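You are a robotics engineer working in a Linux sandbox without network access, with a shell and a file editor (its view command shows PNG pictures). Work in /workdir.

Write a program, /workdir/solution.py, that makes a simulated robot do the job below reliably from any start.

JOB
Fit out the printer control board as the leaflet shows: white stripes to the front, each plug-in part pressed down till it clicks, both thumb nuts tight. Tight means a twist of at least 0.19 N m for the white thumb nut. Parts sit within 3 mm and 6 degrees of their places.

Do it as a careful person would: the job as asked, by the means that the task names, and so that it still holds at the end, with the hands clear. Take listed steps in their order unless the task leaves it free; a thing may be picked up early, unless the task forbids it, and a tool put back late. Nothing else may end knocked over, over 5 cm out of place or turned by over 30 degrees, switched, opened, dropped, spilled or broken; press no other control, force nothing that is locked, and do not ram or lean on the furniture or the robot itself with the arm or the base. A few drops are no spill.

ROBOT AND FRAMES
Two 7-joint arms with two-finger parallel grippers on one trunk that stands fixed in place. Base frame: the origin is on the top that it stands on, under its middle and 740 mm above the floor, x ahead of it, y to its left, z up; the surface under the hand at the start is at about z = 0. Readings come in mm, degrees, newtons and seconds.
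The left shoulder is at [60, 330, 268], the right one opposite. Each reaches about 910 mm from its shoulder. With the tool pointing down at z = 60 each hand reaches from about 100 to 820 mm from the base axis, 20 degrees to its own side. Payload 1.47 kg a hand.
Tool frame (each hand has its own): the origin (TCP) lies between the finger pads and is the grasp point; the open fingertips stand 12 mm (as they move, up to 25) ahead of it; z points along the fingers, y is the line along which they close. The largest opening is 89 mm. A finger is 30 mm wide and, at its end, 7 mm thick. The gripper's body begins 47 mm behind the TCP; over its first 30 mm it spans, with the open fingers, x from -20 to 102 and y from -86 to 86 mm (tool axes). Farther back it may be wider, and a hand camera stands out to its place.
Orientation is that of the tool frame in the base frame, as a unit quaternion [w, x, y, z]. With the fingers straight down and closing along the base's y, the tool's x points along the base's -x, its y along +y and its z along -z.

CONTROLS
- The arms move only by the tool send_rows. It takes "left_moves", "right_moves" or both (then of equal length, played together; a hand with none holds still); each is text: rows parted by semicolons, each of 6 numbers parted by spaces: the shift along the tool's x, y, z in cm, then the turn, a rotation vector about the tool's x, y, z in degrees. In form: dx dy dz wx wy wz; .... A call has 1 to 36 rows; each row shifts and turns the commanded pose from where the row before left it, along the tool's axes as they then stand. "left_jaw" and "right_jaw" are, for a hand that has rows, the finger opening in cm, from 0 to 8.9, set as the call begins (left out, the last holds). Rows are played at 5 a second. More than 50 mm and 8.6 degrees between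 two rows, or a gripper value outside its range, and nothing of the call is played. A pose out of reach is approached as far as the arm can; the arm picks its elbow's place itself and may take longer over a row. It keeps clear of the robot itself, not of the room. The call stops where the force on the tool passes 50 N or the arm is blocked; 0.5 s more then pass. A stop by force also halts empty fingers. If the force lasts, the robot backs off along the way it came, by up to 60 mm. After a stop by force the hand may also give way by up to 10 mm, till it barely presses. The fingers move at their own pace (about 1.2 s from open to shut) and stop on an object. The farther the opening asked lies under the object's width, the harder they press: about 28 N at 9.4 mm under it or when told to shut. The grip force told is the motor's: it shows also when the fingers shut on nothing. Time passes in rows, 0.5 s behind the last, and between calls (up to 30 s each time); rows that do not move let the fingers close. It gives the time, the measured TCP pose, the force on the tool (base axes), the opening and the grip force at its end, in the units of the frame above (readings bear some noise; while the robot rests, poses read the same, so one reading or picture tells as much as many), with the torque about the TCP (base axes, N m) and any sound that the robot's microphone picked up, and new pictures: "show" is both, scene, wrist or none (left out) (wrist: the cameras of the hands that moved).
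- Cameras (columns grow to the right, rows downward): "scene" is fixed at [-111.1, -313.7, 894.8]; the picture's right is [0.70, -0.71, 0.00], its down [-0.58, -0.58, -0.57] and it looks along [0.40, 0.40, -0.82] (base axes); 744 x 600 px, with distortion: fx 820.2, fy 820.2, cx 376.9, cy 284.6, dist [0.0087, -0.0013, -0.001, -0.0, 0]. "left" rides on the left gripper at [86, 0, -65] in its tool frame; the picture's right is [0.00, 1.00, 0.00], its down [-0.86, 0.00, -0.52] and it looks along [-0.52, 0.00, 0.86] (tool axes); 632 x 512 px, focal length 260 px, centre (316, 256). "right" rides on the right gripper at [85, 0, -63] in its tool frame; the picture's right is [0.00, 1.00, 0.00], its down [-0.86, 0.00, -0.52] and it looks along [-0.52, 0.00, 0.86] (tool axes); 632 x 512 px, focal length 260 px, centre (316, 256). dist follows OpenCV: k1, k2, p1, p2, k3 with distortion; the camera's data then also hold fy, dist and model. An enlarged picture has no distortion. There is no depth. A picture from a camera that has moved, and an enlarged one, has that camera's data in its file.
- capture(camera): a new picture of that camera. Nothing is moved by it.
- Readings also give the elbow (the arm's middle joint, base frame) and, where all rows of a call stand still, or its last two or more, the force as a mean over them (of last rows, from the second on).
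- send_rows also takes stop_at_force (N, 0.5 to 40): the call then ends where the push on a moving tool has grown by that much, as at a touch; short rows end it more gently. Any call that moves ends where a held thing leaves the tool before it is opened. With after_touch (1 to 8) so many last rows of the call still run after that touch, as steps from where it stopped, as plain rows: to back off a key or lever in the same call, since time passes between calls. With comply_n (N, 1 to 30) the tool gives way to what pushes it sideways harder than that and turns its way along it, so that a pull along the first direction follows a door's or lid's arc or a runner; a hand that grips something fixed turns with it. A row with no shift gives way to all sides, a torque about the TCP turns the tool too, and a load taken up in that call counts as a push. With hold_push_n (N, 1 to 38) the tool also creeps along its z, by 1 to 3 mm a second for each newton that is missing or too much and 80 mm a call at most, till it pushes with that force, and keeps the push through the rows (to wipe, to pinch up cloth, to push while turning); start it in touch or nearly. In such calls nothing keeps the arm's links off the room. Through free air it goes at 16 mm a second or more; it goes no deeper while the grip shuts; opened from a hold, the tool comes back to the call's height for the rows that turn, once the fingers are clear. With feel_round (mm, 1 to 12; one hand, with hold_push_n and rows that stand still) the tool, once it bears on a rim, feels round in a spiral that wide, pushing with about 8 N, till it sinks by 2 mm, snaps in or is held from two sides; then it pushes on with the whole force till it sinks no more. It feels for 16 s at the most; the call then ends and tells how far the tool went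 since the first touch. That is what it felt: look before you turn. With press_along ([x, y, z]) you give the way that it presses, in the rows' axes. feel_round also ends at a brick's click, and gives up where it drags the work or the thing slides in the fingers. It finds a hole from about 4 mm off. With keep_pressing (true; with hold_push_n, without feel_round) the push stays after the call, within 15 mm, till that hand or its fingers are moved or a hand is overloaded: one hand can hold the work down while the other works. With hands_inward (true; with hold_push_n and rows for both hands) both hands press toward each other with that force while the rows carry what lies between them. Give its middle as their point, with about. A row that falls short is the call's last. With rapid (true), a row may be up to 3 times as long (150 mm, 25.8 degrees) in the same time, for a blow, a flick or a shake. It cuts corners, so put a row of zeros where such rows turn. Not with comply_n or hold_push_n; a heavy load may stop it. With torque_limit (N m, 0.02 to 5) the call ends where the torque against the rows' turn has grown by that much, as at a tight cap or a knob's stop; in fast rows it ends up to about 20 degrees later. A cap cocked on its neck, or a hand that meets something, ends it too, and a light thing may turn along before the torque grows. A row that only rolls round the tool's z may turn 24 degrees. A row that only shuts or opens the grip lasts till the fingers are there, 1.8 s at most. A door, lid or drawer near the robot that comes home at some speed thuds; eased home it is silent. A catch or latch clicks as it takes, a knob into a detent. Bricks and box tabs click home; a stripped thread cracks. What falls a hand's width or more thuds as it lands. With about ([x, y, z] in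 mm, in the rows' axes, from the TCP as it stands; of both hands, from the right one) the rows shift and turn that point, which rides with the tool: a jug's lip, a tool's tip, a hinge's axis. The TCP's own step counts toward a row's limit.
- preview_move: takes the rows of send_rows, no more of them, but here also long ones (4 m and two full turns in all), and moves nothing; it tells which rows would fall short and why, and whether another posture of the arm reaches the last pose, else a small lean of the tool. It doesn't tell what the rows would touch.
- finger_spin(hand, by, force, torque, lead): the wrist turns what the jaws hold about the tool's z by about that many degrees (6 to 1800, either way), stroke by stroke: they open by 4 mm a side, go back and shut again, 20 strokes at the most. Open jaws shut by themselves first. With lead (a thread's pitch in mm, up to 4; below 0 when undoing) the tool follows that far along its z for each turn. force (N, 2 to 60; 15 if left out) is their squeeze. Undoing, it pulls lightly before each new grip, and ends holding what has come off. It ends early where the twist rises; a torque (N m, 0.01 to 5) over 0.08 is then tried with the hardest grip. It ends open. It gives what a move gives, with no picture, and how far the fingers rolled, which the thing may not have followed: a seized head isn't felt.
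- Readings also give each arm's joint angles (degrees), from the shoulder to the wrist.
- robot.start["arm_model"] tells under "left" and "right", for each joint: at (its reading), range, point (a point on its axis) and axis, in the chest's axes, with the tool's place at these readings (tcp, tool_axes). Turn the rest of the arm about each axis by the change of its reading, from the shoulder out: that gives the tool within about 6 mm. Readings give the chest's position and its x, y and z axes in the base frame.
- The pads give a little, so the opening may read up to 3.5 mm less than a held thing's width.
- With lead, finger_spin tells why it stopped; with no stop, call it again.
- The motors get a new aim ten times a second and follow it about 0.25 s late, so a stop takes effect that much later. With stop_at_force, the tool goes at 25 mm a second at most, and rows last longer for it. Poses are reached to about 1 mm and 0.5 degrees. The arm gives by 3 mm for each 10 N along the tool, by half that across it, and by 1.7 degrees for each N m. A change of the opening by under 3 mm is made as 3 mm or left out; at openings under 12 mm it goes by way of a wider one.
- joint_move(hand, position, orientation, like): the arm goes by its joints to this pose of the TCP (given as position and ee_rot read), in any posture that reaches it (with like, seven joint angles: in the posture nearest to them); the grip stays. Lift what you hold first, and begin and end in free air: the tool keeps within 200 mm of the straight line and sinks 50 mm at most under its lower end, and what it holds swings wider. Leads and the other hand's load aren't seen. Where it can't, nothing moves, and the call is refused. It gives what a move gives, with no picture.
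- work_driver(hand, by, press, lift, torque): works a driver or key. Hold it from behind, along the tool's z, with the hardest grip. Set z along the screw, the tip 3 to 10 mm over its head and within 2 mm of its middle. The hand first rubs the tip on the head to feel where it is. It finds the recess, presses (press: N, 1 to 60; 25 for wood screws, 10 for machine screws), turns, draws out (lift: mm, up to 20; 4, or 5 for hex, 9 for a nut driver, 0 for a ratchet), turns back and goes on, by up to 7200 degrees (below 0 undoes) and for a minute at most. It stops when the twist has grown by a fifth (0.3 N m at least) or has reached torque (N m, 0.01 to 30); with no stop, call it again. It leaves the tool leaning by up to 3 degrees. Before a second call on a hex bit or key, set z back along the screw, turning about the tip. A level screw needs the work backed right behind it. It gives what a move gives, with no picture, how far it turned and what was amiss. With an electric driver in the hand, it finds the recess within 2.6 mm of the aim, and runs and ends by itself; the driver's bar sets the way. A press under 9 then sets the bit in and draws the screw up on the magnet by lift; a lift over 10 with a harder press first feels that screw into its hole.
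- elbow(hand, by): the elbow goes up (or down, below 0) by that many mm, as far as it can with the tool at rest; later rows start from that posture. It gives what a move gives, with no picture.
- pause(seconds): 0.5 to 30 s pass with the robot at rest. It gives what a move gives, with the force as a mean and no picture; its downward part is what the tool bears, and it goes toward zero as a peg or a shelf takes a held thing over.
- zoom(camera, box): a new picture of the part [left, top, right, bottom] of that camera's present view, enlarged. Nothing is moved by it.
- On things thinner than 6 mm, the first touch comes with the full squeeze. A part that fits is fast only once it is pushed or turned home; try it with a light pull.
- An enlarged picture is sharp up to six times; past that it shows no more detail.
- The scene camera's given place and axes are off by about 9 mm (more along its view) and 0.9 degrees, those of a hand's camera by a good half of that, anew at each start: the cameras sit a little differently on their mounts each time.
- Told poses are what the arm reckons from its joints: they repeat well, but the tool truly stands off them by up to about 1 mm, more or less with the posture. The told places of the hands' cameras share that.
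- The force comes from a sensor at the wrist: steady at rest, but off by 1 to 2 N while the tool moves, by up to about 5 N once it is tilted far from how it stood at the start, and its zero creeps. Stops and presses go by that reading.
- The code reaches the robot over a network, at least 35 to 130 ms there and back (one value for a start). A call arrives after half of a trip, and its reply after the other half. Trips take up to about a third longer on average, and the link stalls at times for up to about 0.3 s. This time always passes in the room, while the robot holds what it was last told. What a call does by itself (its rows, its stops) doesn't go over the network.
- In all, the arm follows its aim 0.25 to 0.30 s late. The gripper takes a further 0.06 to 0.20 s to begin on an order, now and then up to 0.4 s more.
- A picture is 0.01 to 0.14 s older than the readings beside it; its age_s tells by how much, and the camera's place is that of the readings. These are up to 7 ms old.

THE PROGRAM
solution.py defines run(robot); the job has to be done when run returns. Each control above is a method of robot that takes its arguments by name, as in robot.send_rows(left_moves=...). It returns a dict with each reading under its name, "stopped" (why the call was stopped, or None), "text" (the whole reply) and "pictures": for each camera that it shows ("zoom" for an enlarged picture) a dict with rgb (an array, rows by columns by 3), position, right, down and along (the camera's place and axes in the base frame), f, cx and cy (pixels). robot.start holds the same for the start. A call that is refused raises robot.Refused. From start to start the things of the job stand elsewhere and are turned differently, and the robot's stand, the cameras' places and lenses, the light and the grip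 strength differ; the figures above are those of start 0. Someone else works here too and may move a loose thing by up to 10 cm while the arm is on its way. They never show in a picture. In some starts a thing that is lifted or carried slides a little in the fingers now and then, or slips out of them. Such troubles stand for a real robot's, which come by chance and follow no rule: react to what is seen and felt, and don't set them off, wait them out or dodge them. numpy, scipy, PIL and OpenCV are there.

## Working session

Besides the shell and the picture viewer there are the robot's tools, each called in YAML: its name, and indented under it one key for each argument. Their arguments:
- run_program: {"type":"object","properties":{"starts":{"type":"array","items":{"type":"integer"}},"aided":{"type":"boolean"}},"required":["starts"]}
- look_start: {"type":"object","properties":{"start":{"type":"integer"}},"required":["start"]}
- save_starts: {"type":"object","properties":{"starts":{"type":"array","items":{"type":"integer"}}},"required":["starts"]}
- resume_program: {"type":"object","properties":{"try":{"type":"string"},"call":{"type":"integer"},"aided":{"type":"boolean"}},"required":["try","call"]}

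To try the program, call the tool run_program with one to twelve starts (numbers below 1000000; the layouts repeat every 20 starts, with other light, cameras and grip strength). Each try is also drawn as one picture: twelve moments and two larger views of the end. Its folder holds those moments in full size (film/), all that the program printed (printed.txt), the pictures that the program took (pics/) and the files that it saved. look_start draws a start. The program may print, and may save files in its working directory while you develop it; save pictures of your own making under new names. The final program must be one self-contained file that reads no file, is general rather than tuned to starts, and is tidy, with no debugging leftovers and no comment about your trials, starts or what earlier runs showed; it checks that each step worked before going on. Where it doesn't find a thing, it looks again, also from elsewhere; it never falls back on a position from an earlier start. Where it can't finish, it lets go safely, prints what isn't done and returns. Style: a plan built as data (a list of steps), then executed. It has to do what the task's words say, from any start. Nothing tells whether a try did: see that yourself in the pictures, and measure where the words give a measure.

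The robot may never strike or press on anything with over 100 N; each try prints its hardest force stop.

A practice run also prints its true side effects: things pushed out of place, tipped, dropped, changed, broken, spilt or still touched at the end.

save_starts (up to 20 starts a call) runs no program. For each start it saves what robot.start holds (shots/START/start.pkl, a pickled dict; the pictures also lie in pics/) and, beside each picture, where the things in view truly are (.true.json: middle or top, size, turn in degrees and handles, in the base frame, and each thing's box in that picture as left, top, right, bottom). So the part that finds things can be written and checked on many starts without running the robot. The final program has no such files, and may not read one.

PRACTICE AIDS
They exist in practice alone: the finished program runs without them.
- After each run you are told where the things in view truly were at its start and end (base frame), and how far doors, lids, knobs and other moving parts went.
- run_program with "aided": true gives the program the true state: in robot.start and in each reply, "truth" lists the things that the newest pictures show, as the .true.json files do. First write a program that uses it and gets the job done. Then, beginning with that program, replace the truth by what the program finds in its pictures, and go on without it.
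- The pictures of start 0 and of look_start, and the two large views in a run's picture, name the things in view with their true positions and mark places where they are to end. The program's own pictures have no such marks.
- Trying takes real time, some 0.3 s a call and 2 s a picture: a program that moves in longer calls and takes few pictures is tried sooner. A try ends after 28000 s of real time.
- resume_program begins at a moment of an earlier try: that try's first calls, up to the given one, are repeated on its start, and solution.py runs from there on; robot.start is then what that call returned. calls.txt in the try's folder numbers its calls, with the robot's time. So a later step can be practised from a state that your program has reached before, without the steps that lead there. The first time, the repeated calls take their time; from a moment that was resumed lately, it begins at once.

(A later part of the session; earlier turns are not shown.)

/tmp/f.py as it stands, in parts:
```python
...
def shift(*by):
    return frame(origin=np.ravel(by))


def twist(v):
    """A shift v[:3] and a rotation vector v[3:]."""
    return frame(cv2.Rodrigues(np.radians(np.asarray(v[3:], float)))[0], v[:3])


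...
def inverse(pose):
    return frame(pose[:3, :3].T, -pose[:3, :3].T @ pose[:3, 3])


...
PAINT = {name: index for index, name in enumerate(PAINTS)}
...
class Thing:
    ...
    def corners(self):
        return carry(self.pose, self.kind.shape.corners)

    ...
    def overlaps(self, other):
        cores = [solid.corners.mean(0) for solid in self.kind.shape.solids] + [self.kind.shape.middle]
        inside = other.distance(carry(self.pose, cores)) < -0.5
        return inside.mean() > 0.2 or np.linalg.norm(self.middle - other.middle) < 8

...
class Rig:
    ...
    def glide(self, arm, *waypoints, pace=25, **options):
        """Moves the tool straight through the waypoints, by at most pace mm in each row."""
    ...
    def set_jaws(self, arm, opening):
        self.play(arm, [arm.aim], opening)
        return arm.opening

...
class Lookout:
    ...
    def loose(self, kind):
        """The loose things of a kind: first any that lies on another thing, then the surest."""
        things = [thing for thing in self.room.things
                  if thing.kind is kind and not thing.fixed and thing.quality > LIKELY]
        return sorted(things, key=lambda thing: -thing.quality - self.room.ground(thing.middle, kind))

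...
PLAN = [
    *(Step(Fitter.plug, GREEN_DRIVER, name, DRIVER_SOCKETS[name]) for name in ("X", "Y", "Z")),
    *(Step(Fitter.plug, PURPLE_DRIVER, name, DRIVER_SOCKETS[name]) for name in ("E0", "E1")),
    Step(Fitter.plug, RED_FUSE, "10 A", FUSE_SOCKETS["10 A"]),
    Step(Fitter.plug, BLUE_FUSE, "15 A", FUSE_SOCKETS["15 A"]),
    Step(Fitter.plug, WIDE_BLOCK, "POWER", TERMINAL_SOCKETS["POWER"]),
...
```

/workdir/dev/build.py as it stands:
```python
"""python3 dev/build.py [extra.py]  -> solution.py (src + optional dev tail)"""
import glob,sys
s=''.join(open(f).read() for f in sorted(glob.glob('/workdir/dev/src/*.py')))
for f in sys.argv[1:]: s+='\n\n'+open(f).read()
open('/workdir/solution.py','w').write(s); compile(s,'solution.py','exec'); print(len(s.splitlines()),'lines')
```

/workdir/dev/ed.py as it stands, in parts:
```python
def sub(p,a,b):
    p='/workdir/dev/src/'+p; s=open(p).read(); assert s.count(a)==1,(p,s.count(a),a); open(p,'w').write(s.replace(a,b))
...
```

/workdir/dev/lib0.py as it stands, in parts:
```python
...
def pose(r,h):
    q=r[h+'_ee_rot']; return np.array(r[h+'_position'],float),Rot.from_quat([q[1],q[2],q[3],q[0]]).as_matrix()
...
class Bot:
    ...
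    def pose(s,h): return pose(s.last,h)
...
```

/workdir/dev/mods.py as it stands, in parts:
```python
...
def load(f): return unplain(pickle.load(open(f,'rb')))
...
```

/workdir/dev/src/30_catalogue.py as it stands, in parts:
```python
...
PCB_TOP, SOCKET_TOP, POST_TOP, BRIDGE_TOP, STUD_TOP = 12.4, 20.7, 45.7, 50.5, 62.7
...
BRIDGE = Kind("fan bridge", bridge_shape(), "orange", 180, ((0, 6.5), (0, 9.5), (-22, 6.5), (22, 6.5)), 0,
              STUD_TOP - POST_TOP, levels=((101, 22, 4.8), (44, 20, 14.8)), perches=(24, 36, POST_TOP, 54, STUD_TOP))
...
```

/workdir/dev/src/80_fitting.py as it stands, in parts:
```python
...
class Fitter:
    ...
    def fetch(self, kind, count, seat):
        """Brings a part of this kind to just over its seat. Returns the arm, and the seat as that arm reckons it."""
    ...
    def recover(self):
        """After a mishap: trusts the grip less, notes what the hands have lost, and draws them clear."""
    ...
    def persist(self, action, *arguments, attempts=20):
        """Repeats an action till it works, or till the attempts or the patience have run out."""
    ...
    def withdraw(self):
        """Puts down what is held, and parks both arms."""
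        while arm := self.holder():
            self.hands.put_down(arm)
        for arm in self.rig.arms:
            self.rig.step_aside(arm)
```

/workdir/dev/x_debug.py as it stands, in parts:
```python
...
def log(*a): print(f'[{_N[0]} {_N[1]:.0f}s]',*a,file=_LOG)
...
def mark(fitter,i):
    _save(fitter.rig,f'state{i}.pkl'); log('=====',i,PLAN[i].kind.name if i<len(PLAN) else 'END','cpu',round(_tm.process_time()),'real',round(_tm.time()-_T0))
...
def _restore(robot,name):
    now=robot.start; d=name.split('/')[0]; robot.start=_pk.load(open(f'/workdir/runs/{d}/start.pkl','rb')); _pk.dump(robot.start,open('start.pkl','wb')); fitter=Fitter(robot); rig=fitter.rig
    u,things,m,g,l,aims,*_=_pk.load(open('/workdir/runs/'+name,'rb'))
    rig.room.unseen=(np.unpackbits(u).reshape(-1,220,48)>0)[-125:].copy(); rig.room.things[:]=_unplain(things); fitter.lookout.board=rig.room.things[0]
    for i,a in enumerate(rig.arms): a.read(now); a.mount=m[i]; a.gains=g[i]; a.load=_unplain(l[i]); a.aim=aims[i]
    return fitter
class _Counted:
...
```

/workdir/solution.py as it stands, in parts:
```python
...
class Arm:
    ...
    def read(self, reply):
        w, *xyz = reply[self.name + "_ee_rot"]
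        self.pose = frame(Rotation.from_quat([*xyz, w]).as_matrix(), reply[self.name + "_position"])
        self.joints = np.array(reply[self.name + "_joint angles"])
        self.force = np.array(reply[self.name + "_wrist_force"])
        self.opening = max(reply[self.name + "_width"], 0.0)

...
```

```bash
cd /workdir; diff -r dev/src_059 dev/src | grep -c '^[<>]'; ls runs/064_start74 runs/064_start71 | tr '\n' ' '; cat > dev/x_after.py <<'EOF'
def _after(robot,name,call,done,lost):
    """State of a survey of the same start, with the first steps fitted and one part lost."""
    f=_restore(_Counted(robot,call),name); board=f.lookout.board
    for a in f.rig.arms: a.aim=a.pose
    for step in PLAN[:done]:
        f.room.things.remove(f.lookout.loose(step.kind)[0])
        f.room.things.append(Thing(step.kind,board.pose@shift(*step.place,SOCKET_TOP-step.kind.depth),fixed=True))
    k=PLAN[done].kind; f.room.things.remove(f.lookout.loose(k)[0]); f.room.last_seen[k]=f.rig.arms[lost=='right'].pose[:3,3]*(1,1,0)
    return f
def _steps(f,which,attempts=12):
    for i in which:
        step=PLAN[i]; mark(f,i); f.persist(step.action,f,step.kind,sum(l[:2]==step[:2] for l in PLAN[i:]),step.place,attempts=attempts)
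    mark(f,i+1)
EOF
cat > dev/x_test.py <<'EOF'
def run(robot):
    try:
        f=_after(robot,'064_start74/state0.pkl',562,7,'right'); f.recover(); _steps(f,[7]); f.withdraw(); print('ok')
    except Exception: log('CRASH',_tb.format_exc()[-700:]); print('stopped')
EOF
python3 dev/build.py dev/x_debug.py dev/x_after.py dev/x_test.py
```

```text
64
runs/064_start71: calls.txt dump film film.png log.txt pics printed.txt solution.py start.pkl state0.pkl  runs/064_start74: calls.txt dump film film.png log.txt pics printed.txt solution.py start.pkl state0.pkl 2437 lines
```

resume_program:
  try: "063_start74"
  call: 562

```text
start 74: the program ran to its end; ended at 938 s after 55 calls; force stops 0; side effects: none; picture: runs/065_start74/film.png
truly, at the start (base frame, mm): orange fan bridge middle [445.0, 212.0, 8.0], turned 92.0 degrees; green motor driver middle [502.0, 273.0, 7.0], turned 39.0 degrees; green motor driver middle [285.0, 184.0, 7.0], turned 88.0 degrees; green motor driver middle [449.0, -49.0, 7.0], turned -157.0 degrees; purple motor driver middle [228.0, 20.0, 7.0], turned 136.0 degrees; purple motor driver middle [245.0, 359.0, 7.0], turned -55.0 degrees; blue radio module middle [368.0, 266.0, 7.0], turned -53.0 degrees; red fuse middle [231.0, -186.0, 3.0], turned 38.0 degrees; blue fuse middle [347.0, -209.0, 3.0], turned 44.0 degrees; wide terminal block middle [221.0, 125.0, 6.0], turned 44.0 degrees; narrow terminal block middle [386.0, -59.0, 6.0], turned 151.0 degrees; white thumb nut middle [470.0, 21.0, 8.0], turned -101.0 degrees; white thumb nut middle [406.0, -179.0, 8.0], turned -62.0 degrees; teal filament spool middle [365.0, 435.0, 84.0], turned 0.0 degrees; grey spool chock middle [365.0, 435.0, 11.0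], turned -90.0 degrees; ball bearing middle [324.0, 535.0, 15.0], turned -90.0 degrees
truly, at the end (base frame, mm): orange fan bridge middle [445.0, 212.0, 8.0], turned 92.0 degrees; green motor driver middle [375.0, 80.0, 27.0], turned -90.0 degrees; green motor driver middle [375.0, 108.0, 27.0], turned -90.0 degrees; green motor driver middle [375.0, 136.0, 27.0], turned -90.0 degrees; purple motor driver middle [375.0, 52.0, 27.0], turned -90.0 degrees; purple motor driver middle [375.0, 24.0, 27.0], turned -90.0 degrees; blue radio module middle [368.0, 266.0, 7.0], turned -53.0 degrees; red fuse middle [328.0, 143.0, 24.0], turned 91.0 degrees; blue fuse middle [328.0, 114.0, 24.0], turned 90.0 degrees; wide terminal block middle [328.0, 83.0, 25.0], turned -90.0 degrees; narrow terminal block middle [386.0, -59.0, 6.0], turned 151.0 degrees; white thumb nut middle [470.0, 21.0, 8.0], turned -101.0 degrees; white thumb nut middle [406.0, -179.0, 8.0], turned -62.0 degrees; teal filament spool middle [365.0, 435.0, 84.0], turned 0.0 degrees; black thumb nut middle [290.0, -438.0, 64.0], turned -90.0 degrees; small white gear middle [331.0, -500.0, 67.0], turned 0.0 degrees
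ok
```

```bash
cd /workdir; d=$(ls -d runs/*_start74 | tail -1); echo $d; grep -v "  rec \|slid?\|felt\|reply\|above\|in? " $d/log.txt | cut -c1-190 | head -50
```

```text
runs/065_start74
[563 864s] ===== 7 wide terminal block cpu 1 real 394
[576 880s] pick right [  9.42  -0.01 -15.48   0.    15.     0.  ] [12.5 23.2] 6
[579 887s]  closed 12.2 [-0.5  0.5  0.4] [-0.13 -0.16 -0.02  0.01 -0.09 -0.05]
[581 888s]   twins [(0.74, 647), (0.44, 645)]
[581 888s]   load 005 [-1.75 -0.    2.32 -0.    1.29 -0.  ] [ 0.33 -2.07  0.07]   0.94
[581 888s] meet 7.5 [158.35 -70.3  263.27] [0.72 0.41 0.56] 8.3 1
[589 903s]   twins [(0.9, 1804), (0.75, 1795)]
[589 903s]   load 006 [ 1.98 -0.   -2.02  0.   -2.5  -0.  ] [ 0.88 -1.46 -0.1 ] [-0.32 -0.39 -1.09]  0.9
[592 908s]  closed 12.2 12.5 [-0.5  0.6  0.3] [-0.1  0.9  0. ] [-0.57 -0.52 -0.12 -0.03  0.01  0.26]
[596 911s]   twins [(0.81, 1726), (0.69, 1671)]
[596 911s]   load 007 [ 1.2   0.   -0.95  0.    0.27 -0.  ] [-1.35  1.1   0.53] [ 0.03 -0.01  0.11]  0.81
[601 918s]   load 008 [ 0.2   0.    0.09 -0.   -0.73  0.  ] [0.   0.01 0.53]  [ 0.16 -0.31  0.06] 0.89
[609 925s]  pressed [-6.2  4.8 18.2]
[610 926s]  left at [ 0.95 -0.24 -0.59  0.08 -0.23  0.  ] [ 1.3 -1.7  1.2]
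[613 929s]  in place 009 [ 0.25  0.24  0.33 -0.28  0.22 -0.25] [(0.87, 125), (0.87, 126)]
[613 929s] ===== 8 narrow terminal block cpu 11 real 433
```

```bash
cd /workdir; sed -n 680,692p runs/063_start71/calls.txt | tr '\n' ';'; cat > dev/x_test.py <<'EOF'
def _release(f,off):
    """Brings the bridge over its studs and lets it fall from there, off by a twist."""
    arm,seat=f.fetch(BRIDGE,1,shift(0,20,POST_TOP))
    f.rig.glide(arm,seat@shift(0,0,BRIDGE.depth+3)@twist(off)@inverse(arm.load.pose),pace=4,stop_at_force=5)
    arm.load=None; f.rig.set_jaws(arm,arm.opening+12); f.rig.glide(arm,shift(0,0,50)@arm.aim)
    f.room.last_seen[BRIDGE]=arm.pose[:3,3]*(1,1,0); log('DROPPED',off)
def _unfix(f):
    t=next(t for t in f.room.things if t.kind is BRIDGE); t.fixed=False
def run(robot):
    try:
        f=_after(robot,'064_start71/state0.pkl',688,10,'right'); f.recover(); _steps(f,[10])
        for off in ((0,2.5,0,0,0,0),(1.5,0,0,0,0,1.0),(8,9,0,0,0,0)):
            _unfix(f); f.persist(_release,f,off); f.recover(); _steps(f,[10],8)
        f.withdraw(); print('ok')
    except Exception: log('CRASH',_tb.format_exc()[-700:]); print('stopped')
EOF
python3 dev/build.py dev/x_debug.py dev/x_after.py dev/x_test.py
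```

```text
680 967.7 s send_rows;681 969.5 s send_rows;682 969.5 s zoom;683 969.6 s zoom;684 972.8 s joint_move;685 974.0 s joint_move;686 975.4 s send_rows;687 976.7 s send_rows;688 978.3 s pause;689 980.4 s send_rows;690 981.9 s joint_move;691 983.4 s joint_move;692 983.4 s capture;2448 lines
```

resume_program:
  try: "063_start71"
  call: 688

```text
start 71: the program ran to its end; ended at 2554 s after 510 calls; force stops 0; side effects: none; picture: runs/066_start71/film.png
truly, at the start (base frame, mm): orange fan bridge middle [425.0, 30.0, 8.0], turned -90.0 degrees; green motor driver middle [373.0, 187.0, 7.0], turned 55.0 degrees; green motor driver middle [177.0, -50.0, 7.0], turned 155.0 degrees; green motor driver middle [328.0, 264.0, 7.0], turned 36.0 degrees; purple motor driver middle [124.0, 98.0, 7.0], turned 77.0 degrees; purple motor driver middle [440.0, -109.0, 7.0], turned 62.0 degrees; blue radio module middle [302.0, 190.0, 7.0], turned -110.0 degrees; red fuse middle [171.0, -127.0, 3.0], turned 37.0 degrees; blue fuse middle [228.0, -14.0, 3.0], turned -172.0 degrees; wide terminal block middle [164.0, -240.0, 6.0], turned -20.0 degrees; narrow terminal block middle [218.0, -296.0, 6.0], turned 124.0 degrees; white thumb nut middle [348.0, -131.0, 8.0], turned 77.0 degrees; white thumb nut middle [420.0, -191.0, 8.0], turned 130.0 degrees; teal filament spool middle [315.0, 385.0, 84.0], turned 0.0 degrees; leaflet middle [580.0, 48.0, 133.0], turned -89.0 degrees; white plug holder middle [240.0, -170.0, 5.0], turned -90.0 degrees
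truly, at the end (base frame, mm): orange fan bridge middle [325.0, 30.0, 54.0], turned -90.0 degrees; green motor driver middle [325.0, 58.0, 27.0], turned -90.0 degrees; blue radio module middle [278.0, -30.0, 22.0], turned -90.0 degrees; red fuse middle [278.0, 93.0, 24.0], turned 90.0 degrees; blue fuse middle [278.0, 64.0, 24.0], turned 90.0 degrees; wide terminal block middle [278.0, 33.0, 25.0], turned -90.0 degrees; narrow terminal block middle [278.0, 6.0, 25.0], turned -90.0 degrees; white thumb nut middle [348.0, -131.0, 8.0], turned 77.0 degrees; white thumb nut middle [420.0, -191.0, 8.0], turned 130.0 degrees; white plug holder middle [240.0, -170.0, 5.0], turned -90.0 degrees; leaflet middle [580.0, 48.0, 133.0], turned -89.0 degrees; black thumb nut middle [240.0, -488.0, 64.0], turned -90.0 degrees; small white gear middle [281.0, -550.0, 67.0], turned 0.0 degrees; big white gear middle [240.0, -550.0, 69.0], turned -90.0 degrees; green bearing cover middle [240.0, -550.0, 51.0], turned -90.0 degrees; teal filament spool middle [315.0, 385.0, 84.0], turned 0.0 degrees
Trying again, since the fan bridge does not lie where and as it did.
Trying again, since the fan bridge does not lie where and as it did.
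Trying again, since the fan bridge does not lie where and as it did.
Trying again, since the fan bridge does not lie where and as it did.
Trying again, since the fan bridge does not lie where and as it did.
Trying again, since the fan bridge does not lie where and as it did.
Trying again, since the fan bridge does not lie where and as it did.
Trying again, since the fan bridge does not lie where and as it did.
Trying again, since the fan bridge does not lie where and as it did.
Trying again, since the fan bridge does not lie where and as it did.
Trying again, since the fan bridge does not lie where and as it did.
Trying again, since the fan bridge does not lie where and as it did.
Trying again, since the fan bridge does not lie where and as it did.
Trying again, since the fan bridge does not lie where and as it did.
Trying again, since the fan bridge does not lie where and as it did.
Trying again, since the fan bridge does not lie where and as it did.
Trying again, since the fan bridge does not lie where and as it did.
Trying again, since the fan bridge does not lie where and as it did.
Trying again, since the fan bridge does not lie where and as it did.
Trying again, since the fan bridge does not lie where and as it did.
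Trying again, since the fan bridge does not lie where and as it did.
stopped
```

```bash
cd /workdir; d=$(ls -d runs/*_start71 | tail -1); echo $d; grep -v "slid?\|felt\|reply\|above\|in? " $d/log.txt | grep -v "rec .*-> \(None\|plug holder\|thumb\|radio\|red\|blue\|green\)" | cut -c1-170 | head -90
```

```text
runs/066_start71
[689 980s] ===== 10 fan bridge cpu 1 real 443
[693 986s]  in place 001 [ 0.54  1.33  0.13  2.23 -0.07  0.56] [(0.6, 15999)]
[697 992s]  in place 002 [ 0.65  0.    0.12 -0.74 -0.19  0.19] [(0.65, 14074)]
[700 994s]  in place 003 [ 0.65 -0.06 -0.28 -0.08 -0.07  0.15] [(0.62, 11956)]
[700 994s] ===== 11 thumb nut cpu 2 real 451
[704 997s]   rec 004 1 [324.  31.] -> fan bridge [324.3  30.5  52.2] up[-0.  0.  1.] q0.75
[704 997s] TROUBLE the fan bridge does not lie where and as it did
[710 1010s]   rec 005 1 [332.  -9.] -> fan bridge [324.8  29.7  52.3] up[-0. -0.  1.] q0.91
[711 1010s]   rec 006 1 [332. 110.] -> fan bridge [324.5  29.5  54. ] up[-0.01 -0.    1.  ] q0.91
[716 1026s]   rec 007 1 [308. -42.] -> fan bridge [324.6  29.9  52.9] up[-0.    0.01  1.  ] q0.74
[717 1026s]   rec 008 1 [307. 124.] -> fan bridge [323.9  32.8  51.4] up[-0.04  0.02  1.  ] q0.64
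[722 1044s]   rec 009 2 [324.  33.] -> fan bridge [324.6  29.7  52.7] up[0. 0. 1.] q0.73
[723 1044s]   rec 010 1 [323.  90.] -> fan bridge [324.3  30.   52.2] up[-0. -0.  1.] q0.70
[724 1044s]   rec 011 1 [348.  -7.] -> fan bridge [324.3  29.9  52.3] up[0. 0. 1.] q0.81
[724 1044s] TROUBLE the fan bridge does not lie where and as it did
[730 1069s]   rec 012 1 [335. -48.] -> fan bridge [326.   30.   53.5] up[0.01 0.03 1.  ] q0.90
[731 1069s]   rec 013 1 [335. 111.] -> fan bridge [325.5  31.3  53.7] up[-0.    0.04  1.  ] q0.79
[736 1087s]   rec 014 1 [307.  99.] -> fan bridge [323.9  31.1  53. ] up[0.01 0.01 1.  ] q0.74
[737 1087s]   rec 015 1 [308. -66.] -> fan bridge [321.9  29.4  48.7] up[-0.01  0.02  1.  ] q0.71
[743 1107s]   rec 016 2 [322.  29.] -> fan bridge [326.6  32.8  58.5] up[ 0.03 -0.02  1.  ] q0.55
[743 1107s]   rec 017 1 [322.  29.] -> fan bridge [327.7  34.3  61.7] up[ 0.04 -0.01  1.  ] q0.43
[743 1107s] pick right [ 22.     0.    30.81 180.     0.     0.  ] [ 39.8 213. ] 6
[746 1132s]  closed 39.9 [-1.5  0.6  1.4] [ 0.4  -0.82  0.27  0.29 -0.08 -0.47]
[749 1134s]   load 019 [-3.44 -0.   -5.51  0.    1.41  0.  ] [ 0.62 -0.93  0.12]   0.86
[754 1141s]   load 020 [ 0.   -0.   -0.14 -0.    0.07  0.  ] [-0.02 -0.1  -0.09]  [ 1.3  -0.97  0.4 ] 0.72
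[757 1144s] DROPPED (0, 2.5, 0, 0, 0, 0)
[758 1146s] ===== 10 fan bridge cpu 101 real 609
[760 1149s] POSTURE [ 18.2   0.1  32.2 119.4   8.2  62.9 -71.5] [ 28.78   0.16  21.53 119.46   8.5   62.99 -71.59]
[762 1150s]  in place 021 [ 0.17  1.19  0.41  1.74 -0.1   0.79] [(0.56, 15841)]
[766 1156s]  in place 022 [ 0.68  0.06  0.1  -0.76  0.04  0.16] [(0.74, 14681)]
[769 1161s] POSTURE [ 35.6  -4.2  13.5 114.4   1.6  66.8 -11.7] [ 46.58  -3.98   2.82 114.41   0.85  66.72 -11.14]
[770 1161s]  in place 023 [ 0.6  -0.15 -0.1   0.06 -0.09  0.21] [(0.66, 11814)]
[770 1161s] ===== 11 thumb nut cpu 103 real 616
[774 1164s]   rec 024 1 [324.  31.] -> fan bridge [324.6  30.3  52.7] up[-0.    0.01  1.  ] q0.70
[775 1164s]   rec 025 1 [326. -16.] -> fan bridge [324.2  16.9  52.6] up[0.01 0.01 1.  ] q0.37
[775 1164s] TROUBLE the fan bridge does not lie where and as it did
[781 1186s]   rec 026 1 [331.  34.] -> fan bridge [324.   29.7  52.8] up[-0.  0.  1.] q0.93
[786 1198s]   rec 027 1 [308. -42.] -> fan bridge [323.8  30.3  53. ] up[-0.    0.01  1.  ] q0.72
[787 1198s]   rec 028 1 [306. 125.] -> fan bridge [323.3  33.3  51.5] up[-0.03  0.03  1.  ] q0.62
[795 1223s]   rec 029 2 [323.  33.] -> fan bridge [325.3  30.6  52.6] up[0. 0. 1.] q0.73
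[796 1223s]   rec 030 1 [327. -26.] -> fan bridge [325.6  19.4  47.3] up[ 0.06 -0.02 -1.  ] q0.35
[796 1223s] TROUBLE the fan bridge does not lie where and as it did
[803 1248s]   rec 031 1 [332. -13.] -> fan bridge [322.9  29.3  52.3] up[ 0. -0.  1.] q0.87
[804 1248s]   rec 032 1 [331. 105.] -> fan bridge [322.7  28.9  53. ] up[-0.01  0.    1.  ] q0.78
[809 1268s]   rec 033 1 [308. -41.] -> fan bridge [324.5  30.   53.1] up[-0.  0.  1.] q0.73
[810 1268s]   rec 034 1 [307. 125.] -> fan bridge [325.4  29.1  55.1] up[-0.01 -0.    1.  ] q0.69
[815 1288s]   rec 035 2 [325.  29.] -> fan bridge [324.4  29.7  52.5] up[0. 0. 1.] q0.74
[815 1288s] TROUBLE the fan bridge does not lie where and as it did
[825 1311s]   rec 037 1 [333. -10.] -> fan bridge [325.7  30.4  52.8] up[0. 0. 1.] q0.87
[826 1311s]   rec 038 1 [332. 106.] -> fan bridge [325.7  30.5  52.3] up[ 0. -0.  1.] q0.84
[829 1334s] POSTURE [ 41.4  -0.1  10.7 132.2  -3.1  50.7 -36.3] [ 59.54  -0.21  -7.55 132.19  -3.17  50.91 -36.36]
[831 1334s]   rec 039 2 [326.  30.] -> fan bridge [325.5  29.9  52.2] up[-0.  0.  1.] q0.70
[832 1334s]   rec 040 1 [325.  13.] -> fan bridge [325.4  29.7  52.5] up[0. 0. 1.] q0.66
[832 1334s] TROUBLE the fan bridge does not lie where and as it did
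[839 1358s]   rec 042 1 [333. -21.] -> fan bridge [325.8  30.4  52.9] up[0. 0. 1.] q0.87
[840 1358s]   rec 043 1 [332. 101.] -> fan bridge [325.8  30.5  52.8] up[ 0. -0.  1.] q0.88
[845 1380s]   rec 044 1 [308.  99.] -> fan bridge [323.8  30.5  52.4] up[0.01 0.01 1.  ] q0.70
[846 1380s]   rec 045 1 [307. -66.] -> fan bridge [323.6  30.4  52.5] up[0.01 0.01 1.  ] q0.78
[851 1398s]   rec 046 1 [316. -33.] -> fan bridge [322.5  31.5  52.6] up[0.   0.01 1.  ] q0.67
[852 1398s]   rec 047 1 [314. 131.] -> fan bridge [319.4  46.9  43.3] up[ 0.   -0.01  1.  ] q0.26
[857 1416s]   rec 048 1 [315.  12.] -> fan bridge [323.9  29.4  51.5] up[-0. -0.  1.] q0.80
[862 1432s]   rec 049 1 [347.  98.] -> fan bridge [325.8  30.4  52.8] up[0. 0. 1.] q0.67
[863 1432s]   rec 050 1 [347. -67.] -> fan bridge [327.   29.7  50.9] up[-0. -0.  1.] q0.63
[867 1451s]   rec 051 2 [327.  30.] -> fan bridge [326.   30.3  53. ] up[0.   0.01 1.  ] q0.58
[867 1451s]   rec 052 1 [327.  30.] -> fan bridge [326.   30.5  53.1] up[ 0. -0.  1.] q0.62
[868 1451s]   rec 053 1 [324.  89.] -> fan bridge [327.5  27.2  49. ] up[-0.02 -0.01  1.  ] q0.30
[869 1451s]   rec 054 1 [345.  -6.] -> fan bridge [325.9  25.4  51.3] up[ 0.02 -0.01  1.  ] q0.62
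[869 1451s] TROUBLE the fan bridge does not lie where and as it did
[877 1502s]   rec 055 2 [326.  25.] -> fan bridge [324.5  30.2  52.8] up[ 0. -0.  1.] q0.67
[878 1502s]   rec 056 1 [326. -21.] -> fan bridge [324.5  29.4  43.6] up[ 0. -0. -1.] q0.62
[878 1502s] TROUBLE the fan bridge does not lie where and as it did
[884 1526s]   rec 057 1 [332. -36.] -> fan bridge [324.   29.6  52.8] up[-0. -0.  1.] q0.91
[885 1526s]   rec 058 1 [331. 115.] -> fan bridge [323.9  29.5  53.6] up[-0.01  0.    1.  ] q0.89
[886 1526s]   rec 059 1 [309.  37.] -> fan bridge [324.1  29.6  53. ] up[-0.  0.  1.] q0.90
[891 1551s]   rec 060 1 [309. 102.] -> fan bridge [325.4  30.6  52. ] up[0.   0.01 1.  ] q0.60
[892 1551s]   rec 061 1 [309. -62.] -> fan bridge [325.8  30.7  52.6] up[0.   0.01 1.  ] q0.68
[897 1568s]   rec 062 1 [326. -30.] -> fan bridge [325.5  33.2  56.1] up[ 0.05 -0.    1.  ] q0.62
[900 1591s] POSTURE [ 62.3   4.8  -8.1 128.8   0.7  46.6 -36.5] [ 73.23   5.06 -19.07 128.77   2.03  46.49 -37.42]
[902 1591s]   rec 063 2 [326.  33.] -> fan bridge [324.3  30.4  52.4] up[-0.    0.01  1.  ] q0.71
[903 1591s]   rec 064 1 [326. -14.] -> fan bridge [324.1  30.5  52.3] up[-0.  0.  1.] q0.82
[904 1591s]   rec 065 1 [302.  85.] -> fan bridge [324.1  30.2  52.6] up[-0.  0.  1.] q0.90
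[904 1591s] TROUBLE the fan bridge does not lie where and as it did
[910 1622s]   rec 066 1 [331. 110.] -> fan bridge [324.3  29.8  52.8] up[-0. -0.  1.] q0.91
[911 1622s]   rec 067 1 [332. -47.] -> fan bridge [324.4  29.6  53.1] up[-0. -0.  1.] q0.90
[912 1622s]   rec 068 1 [309.  21.] -> fan bridge [324.4  29.6  53.2] up[-0.  0.  1.] q0.91
[917 1648s]   rec 069 1 [308. -42.] -> fan bridge [325.4  29.5  51.9] up[-0.01  0.01  1.  ] q0.65
[918 1648s]   rec 070 1 [307. 124.] -> fan bridge [317.8  37.7  32.4] up[ 0.05 -0.01  1.  ] q0.34
[922 1665s]   rec 071 1 [326. 128.] -> fan bridge [325.2  34.1  54.7] up[-0.03 -0.01  1.  ] q0.53
[923 1665s]   rec 072 1 [329. -64.] -> fan bridge [256.7 -89.3  21. ] up[-0.    0.98 -0.21] q0.00
[931 1686s]   rec 073 2 [325.  34.] -> fan bridge [324.6  29.9  52.3] up[-0.  0.  1.] q0.80
```

```bash
cd /workdir; grep "DROPPED\|=====\|CRASH\|pick \|slide " runs/066_start71/log.txt | cut -c1-140; tail -4 runs/066_start71/log.txt | cut -c1-200; sed -n 1,60p dev/src/10_solids.py
```

```text
[689 980s] ===== 10 fan bridge cpu 1 real 443
[700 994s] ===== 11 thumb nut cpu 2 real 451
[743 1107s] pick right [ 22.     0.    30.81 180.     0.     0.  ] [ 39.8 213. ] 6
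[757 1144s] DROPPED (0, 2.5, 0, 0, 0, 0)
[758 1146s] ===== 10 fan bridge cpu 101 real 609
[770 1161s] ===== 11 thumb nut cpu 103 real 616
[1086 2177s] slide left [321.16  36.84  46.14] [48.   -0.02  0.  ] [ 0.26 -0.   -0.97] [ 0.97 -0.    0.26] False
[1198 2554s] CRASH e,f,off); f.recover(); _steps(f,[10],8)
  File "solution.py", line 1817, in pick
    raise Trouble(f"the {name} does not lie where and as it did")
<run_path>.Trouble: the fan bridge does not lie where and as it did


# ---------------------------------------------------------------- shapes

# "pale" stands for steel and for the sides of white things, which may show darker or brighter than the table.
PAINTS = {
    "green": (50, 145, 65), "purple": (100, 40, 135), "red": (205, 38, 32), "blue": (42, 95, 185),
    "navy": (28, 58, 125), "orange": (215, 105, 30), "gold": (160, 125, 55), "brass": (160, 125, 55),
    "pcb": (145, 35, 40), "black": (34, 34, 34), "slate": (70, 72, 76), "white": (215, 208, 192),
    "pale": (140, 138, 134), "table": (120, 120, 120), "shade": (12, 12, 12),
}
PAINT = {name: index for index, name in enumerate(PAINTS)}

Solid = namedtuple("Solid", "corners paint bevel traced")


def prism(outline, z0, z1, paint, bevel=0.0, traced=True):
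    """A convex prism on an anticlockwise outline. The edges of a traced solid are sought in pictures."""
    outline = np.asarray(outline, float)
    rings = [np.c_[outline, np.full(len(outline), z)] for z in (z0, z1)]
    return Solid(np.concatenate(rings), PAINT[paint], bevel, traced)


def box(x, y, width, depth, z0, z1, paint, bevel=0.0, traced=True):
    outline = np.array([(-1, -1), (1, -1), (1, 1), (-1, 1)]) * (width / 2, depth / 2) + (x, y)
    return prism(outline, z0, z1, paint, bevel, traced)


def disc(x, y, diameter, z0, z1, paint, bevel=0.0, traced=True, sides=20):
    angles = np.arange(sides) * 2 * np.pi / sides
    return prism(np.c_[np.cos(angles), np.sin(angles)] * diameter / 2 + (x, y), z0, z1, paint, bevel, traced)


def wedge(x, y, front, back, depth, z0, z1, paint, bevel=0.0, traced=True):
    outline = np.array([(-front, -depth), (front, -depth), (back, depth), (-back, depth)]) / 2 + (x, y)
    return prism(outline, z0, z1, paint, bevel, traced)


def rounded(width, depth, radius, steps=4):
    angles = np.linspace(0, np.pi / 2, steps)
    arc = np.c_[np.cos(angles), np.sin(angles)] * radius + (width / 2 - radius, depth / 2 - radius)
    half = np.r_[arc, arc[::-1] * (-1, 1)]
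    return np.r_[half, -half]


def moved(pose, solid, **changes):
    return solid._replace(corners=carry(pose, solid.corners), **changes)


class Shape:
    """A union of convex solids, with their planes and edges."""

    def __init__(self, solids):
        self.solids = list(solids)
        self.corners = np.concatenate([s.corners for s in self.solids])
        self.low, self.high = self.corners.min(0), self.corners.max(0)
        self.middle = (self.low + self.high) / 2
        self.radius = np.linalg.norm(self.corners - self.middle, axis=1).max()
        self.paints = np.array([s.paint for s in self.solids])
        planes, edges, self.first_planes = [], [], []
        for index, solid in enumerate(self.solids):
```

```bash
cd /workdir; python3 - <<'EOF'
import sys; sys.path.insert(0,'dev')
from ed import *
sub('40_room.py','''        cores = [solid.corners.mean(0) for solid in self.kind.shape.solids] + [self.kind.shape.middle]
''','''        filled = [solid for solid in self.kind.shape.solids if solid.paint != PAINT["table"]]  # that paint marks holes
        cores = [solid.corners.mean(0) for solid in filled] + [self.kind.shape.middle]
''')
EOF
sed -i 's/for off in (.*):$/for off in ((0,3,0,0,0,1.9),(0,5.5,0,0,0,0),(10,12,0,0,0,0)):/; s/f.persist(_release,f,off)/f.persist(_release,f,off,attempts=4)/; s/_steps(f,\[10\],8)/_steps(f,[10],7)/' dev/x_test.py; tail -8 dev/x_test.py; python3 dev/final.py /tmp/f.py; python3 dev/build.py dev/x_debug.py dev/x_after.py dev/x_test.py
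```

```text
    t=next(t for t in f.room.things if t.kind is BRIDGE); t.fixed=False
def run(robot):
    try:
        f=_after(robot,'064_start71/state0.pkl',688,10,'right'); f.recover(); _steps(f,[10])
        for off in ((0,3,0,0,0,1.9),(0,5.5,0,0,0,0),(10,12,0,0,0,0)):
            _unfix(f); f.persist(_release,f,off,attempts=4); f.recover(); _steps(f,[10],7)
        f.withdraw(); print('ok')
    except Exception: log('CRASH',_tb.format_exc()[-700:]); print('stopped')
unused local tighten _count
2313 lines; 0 over 120; []
2449 lines
```

resume_program:
  try: "063_start71"
  call: 688

```text
start 71: the program ran to its end; ended at 1256 s after 171 calls; force stops 0; side effects: cb bridge is still touched; picture: runs/067_start71/film.png
truly, at the start (base frame, mm): orange fan bridge middle [425.0, 30.0, 8.0], turned -90.0 degrees; green motor driver middle [373.0, 187.0, 7.0], turned 55.0 degrees; green motor driver middle [177.0, -50.0, 7.0], turned 155.0 degrees; green motor driver middle [328.0, 264.0, 7.0], turned 36.0 degrees; purple motor driver middle [124.0, 98.0, 7.0], turned 77.0 degrees; purple motor driver middle [440.0, -109.0, 7.0], turned 62.0 degrees; blue radio module middle [302.0, 190.0, 7.0], turned -110.0 degrees; red fuse middle [171.0, -127.0, 3.0], turned 37.0 degrees; blue fuse middle [228.0, -14.0, 3.0], turned -172.0 degrees; wide terminal block middle [164.0, -240.0, 6.0], turned -20.0 degrees; narrow terminal block middle [218.0, -296.0, 6.0], turned 124.0 degrees; white thumb nut middle [348.0, -131.0, 8.0], turned 77.0 degrees; white thumb nut middle [420.0, -191.0, 8.0], turned 130.0 degrees; teal filament spool middle [315.0, 385.0, 84.0], turned 0.0 degrees; leaflet middle [580.0, 48.0, 133.0], turned -89.0 degrees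; white plug holder middle [240.0, -170.0, 5.0], turned -90.0 degrees
truly, at the end (base frame, mm): orange fan bridge middle [398.0, 62.0, 282.0], turned 123.0 degrees; green motor driver middle [325.0, 86.0, 27.0], turned -90.0 degrees; green motor driver middle [325.0, 58.0, 27.0], turned -90.0 degrees; purple motor driver middle [325.0, -26.0, 27.0], turned -90.0 degrees; purple motor driver middle [325.0, 2.0, 27.0], turned -90.0 degrees; blue radio module middle [278.0, -30.0, 22.0], turned -90.0 degrees; red fuse middle [278.0, 93.0, 24.0], turned 90.0 degrees; wide terminal block middle [278.0, 33.0, 25.0], turned -90.0 degrees; narrow terminal block middle [278.0, 6.0, 25.0], turned -90.0 degrees; white thumb nut middle [348.0, -131.0, 8.0], turned 77.0 degrees; white thumb nut middle [420.0, -191.0, 8.0], turned 130.0 degrees; leaflet middle [580.0, 48.0, 133.0], turned -89.0 degrees; white plug holder middle [240.0, -170.0, 5.0], turned -90.0 degrees; teal filament spool middle [315.0, 385.0, 84.0], turned 0.0 degrees; grey spool chock middle [315.0, 385.0, 11.0], turned -90.0 degrees
Trying again, since the fan bridge lies askew in the fingers.
Trying again, since the fan bridge does not lie where and as it did.
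Trying again, since the fan bridge does not lie where and as it did.
stopped
```

```bash
cd /workdir; d=$(ls -d runs/*_start71 | tail -1); echo $d; grep -v "slid?\|felt\|reply\|above\|in? \|POSTURE" $d/log.txt | grep -v "rec .*-> \(None\|plug holder\|thumb\|radio\|red\|blue\|green\)" | cut -c1-150 | head -80
```

```text
runs/067_start71
[689 980s] ===== 10 fan bridge cpu 1 real 1
[693 986s]  in place 001 [ 0.63  1.59  0.1   1.87 -0.13  0.28] [(0.62, 15972)]
[697 992s]  in place 002 [ 1.2  -0.04 -0.11 -0.56 -0.48  0.19] [(0.56, 14011)]
[700 994s]  in place 003 [ 0.75 -0.24 -0.06 -0.07 -0.11  0.09] [(0.63, 12025)]
[700 994s] ===== 11 thumb nut cpu 3 real 9
[704 997s]   rec 004 1 [324.  31.] -> fan bridge [324.5  30.5  52.5] up[-0.  0.  1.] q0.68
[704 997s] pick left [  0.     0.    30.81   0.   180.     0.  ] [ 39.8 154.8] 6
[707 1009s]  closed 39.9 [-0.5  0.7  0.1] [-0.73 -0.16  0.39  0.05  0.08  0.06]
[710 1011s]   load 005 [ 0.23 -0.    0.29 -0.   -0.13 -0.  ] [-0.2   0.2  -0.01]   0.91
[715 1015s]   load 006 [0.02 0.   0.03 0.   0.07 0.  ] [-0.04  0.02  0.03]  [ 0.11 -0.19  0.11] 0.91
[718 1019s] DROPPED (0, 3, 0, 0, 0, 1.9)
[719 1020s] ===== 10 fan bridge cpu 12 real 30
[723 1025s]  in place 007 [-0.26 -0.01 -0.03 -0.03  0.56  0.67] [(0.0, 0)]
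[727 1030s]  in place 008 [ 0.1  -0.16 -0.01 -0.08  0.11 -1.52] [(0.04, 3940)]
[730 1033s]  in place 009 [ 0.29 -0.15 -0.01 -0.2  -0.3  -1.14] [(0.05, 2866)]
[736 1037s]   rec 011 1 [327. -46.] -> fan bridge [299.2  26.9  46.3] up[-0.07  0.02  1.  ] q0.85
[741 1049s]   rec 012 2 [299.  27.] -> fan bridge [299.8  27.1  45.8] up[-0.08  0.02  1.  ] q0.80
[741 1049s] pick left [  0.     0.    30.81   0.   180.     0.  ] [ 39.8 154.8] 6
[744 1065s]  closed 39.9 [-0.5  0.5  0.1] [ 0.12  0.2   0.55  0.17  0.02 -0.07]
[747 1066s]   load 013 [ 0.33 -0.    0.43  0.    0.12 -0.  ] [-0.24  0.03  0.02]   0.95
[752 1070s]   load 014 [ 0.02 -0.   -0.01  0.    0.01  0.  ] [-0.13 -0.06  0.05]  [ 0.19 -0.77  0.55] 0.92
[757 1077s]  pressed [-1.7  2.5  5.1]
[758 1078s]  left at [ 0.75  0.61 -0.47 -0.06  0.1   0.06] [-0.1  0.6  0. ]
[761 1080s]  in place 015 [ 0.13  0.18 -0.34  0.41  0.17  0.2 ] [(0.69, 10382)]
[761 1080s] ===== 11 thumb nut cpu 32 real 77
[765 1083s]   rec 016 1 [324.  30.] -> fan bridge [323.7  30.2  52.7] up[-0. -0.  1.] q0.70
[765 1083s] pick left [  0.     0.    30.81   0.   180.     0.  ] [ 39.8 154.8] 6
[768 1095s]  closed 39.9 [-0.2  0.5  0.4] [ 0.23 -0.08  0.3  -0.14 -0.12  0.16]
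[771 1097s]   load 018 [ 1.32 -0.    1.46  0.    1.35 -0.  ] [1.09 1.44 0.18]   0.07
[771 1097s] TROUBLE the fan bridge lies askew in the fingers
[772 1102s] TROUBLE the fan bridge slipped out of the fingers
[778 1109s]   rec 019 1 [378.  60.] -> fan bridge [386.9  54.3   9.7] up[0.02 0.04 1.  ] q0.43
[786 1117s]   rec 023 1 [314. 131.] -> fan bridge [356.5  78.2  19.5] up[-0.02 -0.01  1.  ] q0.32
[787 1117s]   rec 024 1 [414.  -1.] -> fan bridge [399.8  16.3   7.4] up[-0.  0. -1.] q0.05
[789 1117s]   rec 026 1 [372.  55.] -> fan bridge [374.4  54.    9.3] up[-0.02 -0.01  1.  ] q0.46
[790 1117s]   rec 027 1 [304. 143.] -> fan bridge [316.4  61.5  19. ] up[ 0.  0. -1.] q0.02
[796 1133s]   rec 029 2 [374.  54.] -> fan bridge [374.5  54.3  12.9] up[ 0.02 -0.02  1.  ] q0.33
[796 1133s]   rec 030 1 [374.  54.] -> fan bridge [378.5  58.4  11.9] up[0.   0.02 1.  ] q0.45
[802 1144s]   rec 031 2 [378.  58.] -> fan bridge [378.4  56.7  14.7] up[0.03 0.02 1.  ] q0.30
[802 1144s]   rec 032 1 [378.  58.] -> fan bridge [376.9  54.2  14.9] up[-0.    0.03  1.  ] q0.33
[803 1144s]   rec 033 1 [407.   9.] -> fan bridge [366.   70.3   9.6] up[-0.02  0.02  1.  ] q0.28
[805 1144s] TROUBLE the fan bridge does not lie where and as it did
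[811 1156s]   rec 036 1 [374.  58.] -> fan bridge [375.5  58.6   7.4] up[-0. -0. -1.] q0.58
[815 1159s]   rec 037 2 [376.  59.] -> fan bridge [375.5  58.2   8.6] up[ 0.02  0.01 -1.  ] q0.57
[815 1159s]   rec 038 1 [376.  59.] -> fan bridge [375.5  58.7   7.4] up[ 0. -0. -1.] q0.56
[820 1168s]   rec 039 3 [376.  58.] -> fan bridge [375.4  57.7   9.9] up[ 0.05  0.01 -1.  ] q0.43
[820 1168s]   rec 040 1 [376.  58.] -> fan bridge [367.   50.3   9.7] up[ 0.02 -0.01  1.  ] q0.35
[826 1190s] TROUBLE the fan bridge does not lie where and as it did
[831 1195s]   rec 041 3 [376.  58.] -> fan bridge [375.6  53.8  14.4] up[ 0.16 -0.02 -0.99] q0.58
[831 1195s]   rec 042 1 [376.  58.] -> fan bridge [377.4  54.3  11.6] up[ 0.09 -0.01 -1.  ] q0.28
[832 1195s]   rec 043 1 [494. -58.] -> fan bridge [541.  -63.9  21.2] up[ 0.    0.96 -0.27] q0.29
[838 1216s]   rec 044 3 [376.  54.] -> fan bridge [376.   50.9  22.9] up[ 0.25 -0.01 -0.97] q0.71
[838 1216s] pick left [ -51.75   -0.    -16.08   47.95   -0.   -173.5 ] [44.  94.3] 6
[841 1227s]  closed 44.1 [-0.6  0.8  0. ] [-0.13  0.03  0.32  0.14 -0.08  0.22]
[843 1229s]   load 045 [ 0.12  0.   -0.12  0.    1.   -0.  ] [-0.08  0.14 -0.09]   0.88
[843 1229s] meet 5.3 [387.42  88.76 237.35] [-0.1  -0.67 -0.74] 6.6 0
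[852 1242s]   load 047 [-0.04 -0.    0.68  0.   -0.67  0.  ] [-0.34  0.31 -0.25] [1.01 2.23 0.11]  0.61
[855 1249s]  closed 0.0 39.8 [ 1.3 -0.1  0.7] [-1.   1.6 -0.4] [ 0.07 -0.21 -0.02  0.12 -0.02 -0.21]
[856 1251s] TROUBLE the fingers did not get a proper hold of the fan bridge
[859 1256s] CRASH st):
  File "solution.py", line 2447, in run
    _unfix(f); f.persist(_release,f,off,attempts=4); f.recover(); _steps(f,[10],7)
               ~~~~~~~~~^^^^^^^^^^^^^^^^^^^^^^^^^^^
  File "solution.py", line 2289, in persist
    return action(*arguments)
  File "solution.py", line 2437, in _release
    arm,seat=f.fetch(BRIDGE,1,shift(0,20,POST_TOP))
             ~~~~~~~^^^^^^^^^^^^^^^^^^^^^^^^^^^^^^^
  File "solution.py", line 2123, in fetch
    self.hands.pass_on(arm)
    ~~~~~~~~~~~~~~~~~~^^^^^
  File "solution.py", line 2062, in pass_on
    raise Trouble(f"the fingers did not get a proper hold of the {kind.name}")
<run_path>.Trouble: the fingers did not get a proper hold of the fan bridge
```

```bash
cd /workdir && python3 dev/final.py && wc -l solution.py && cp solution.py dev/final_v3.py && md5sum solution.py && python3 -c "import ast;ast.parse(open('solution.py').read())"
```

```text
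unused local tighten _count
2313 lines; 0 over 120; []
2313 solution.py
43a35f4b3108b43793e7de5960145e51  solution.py
```

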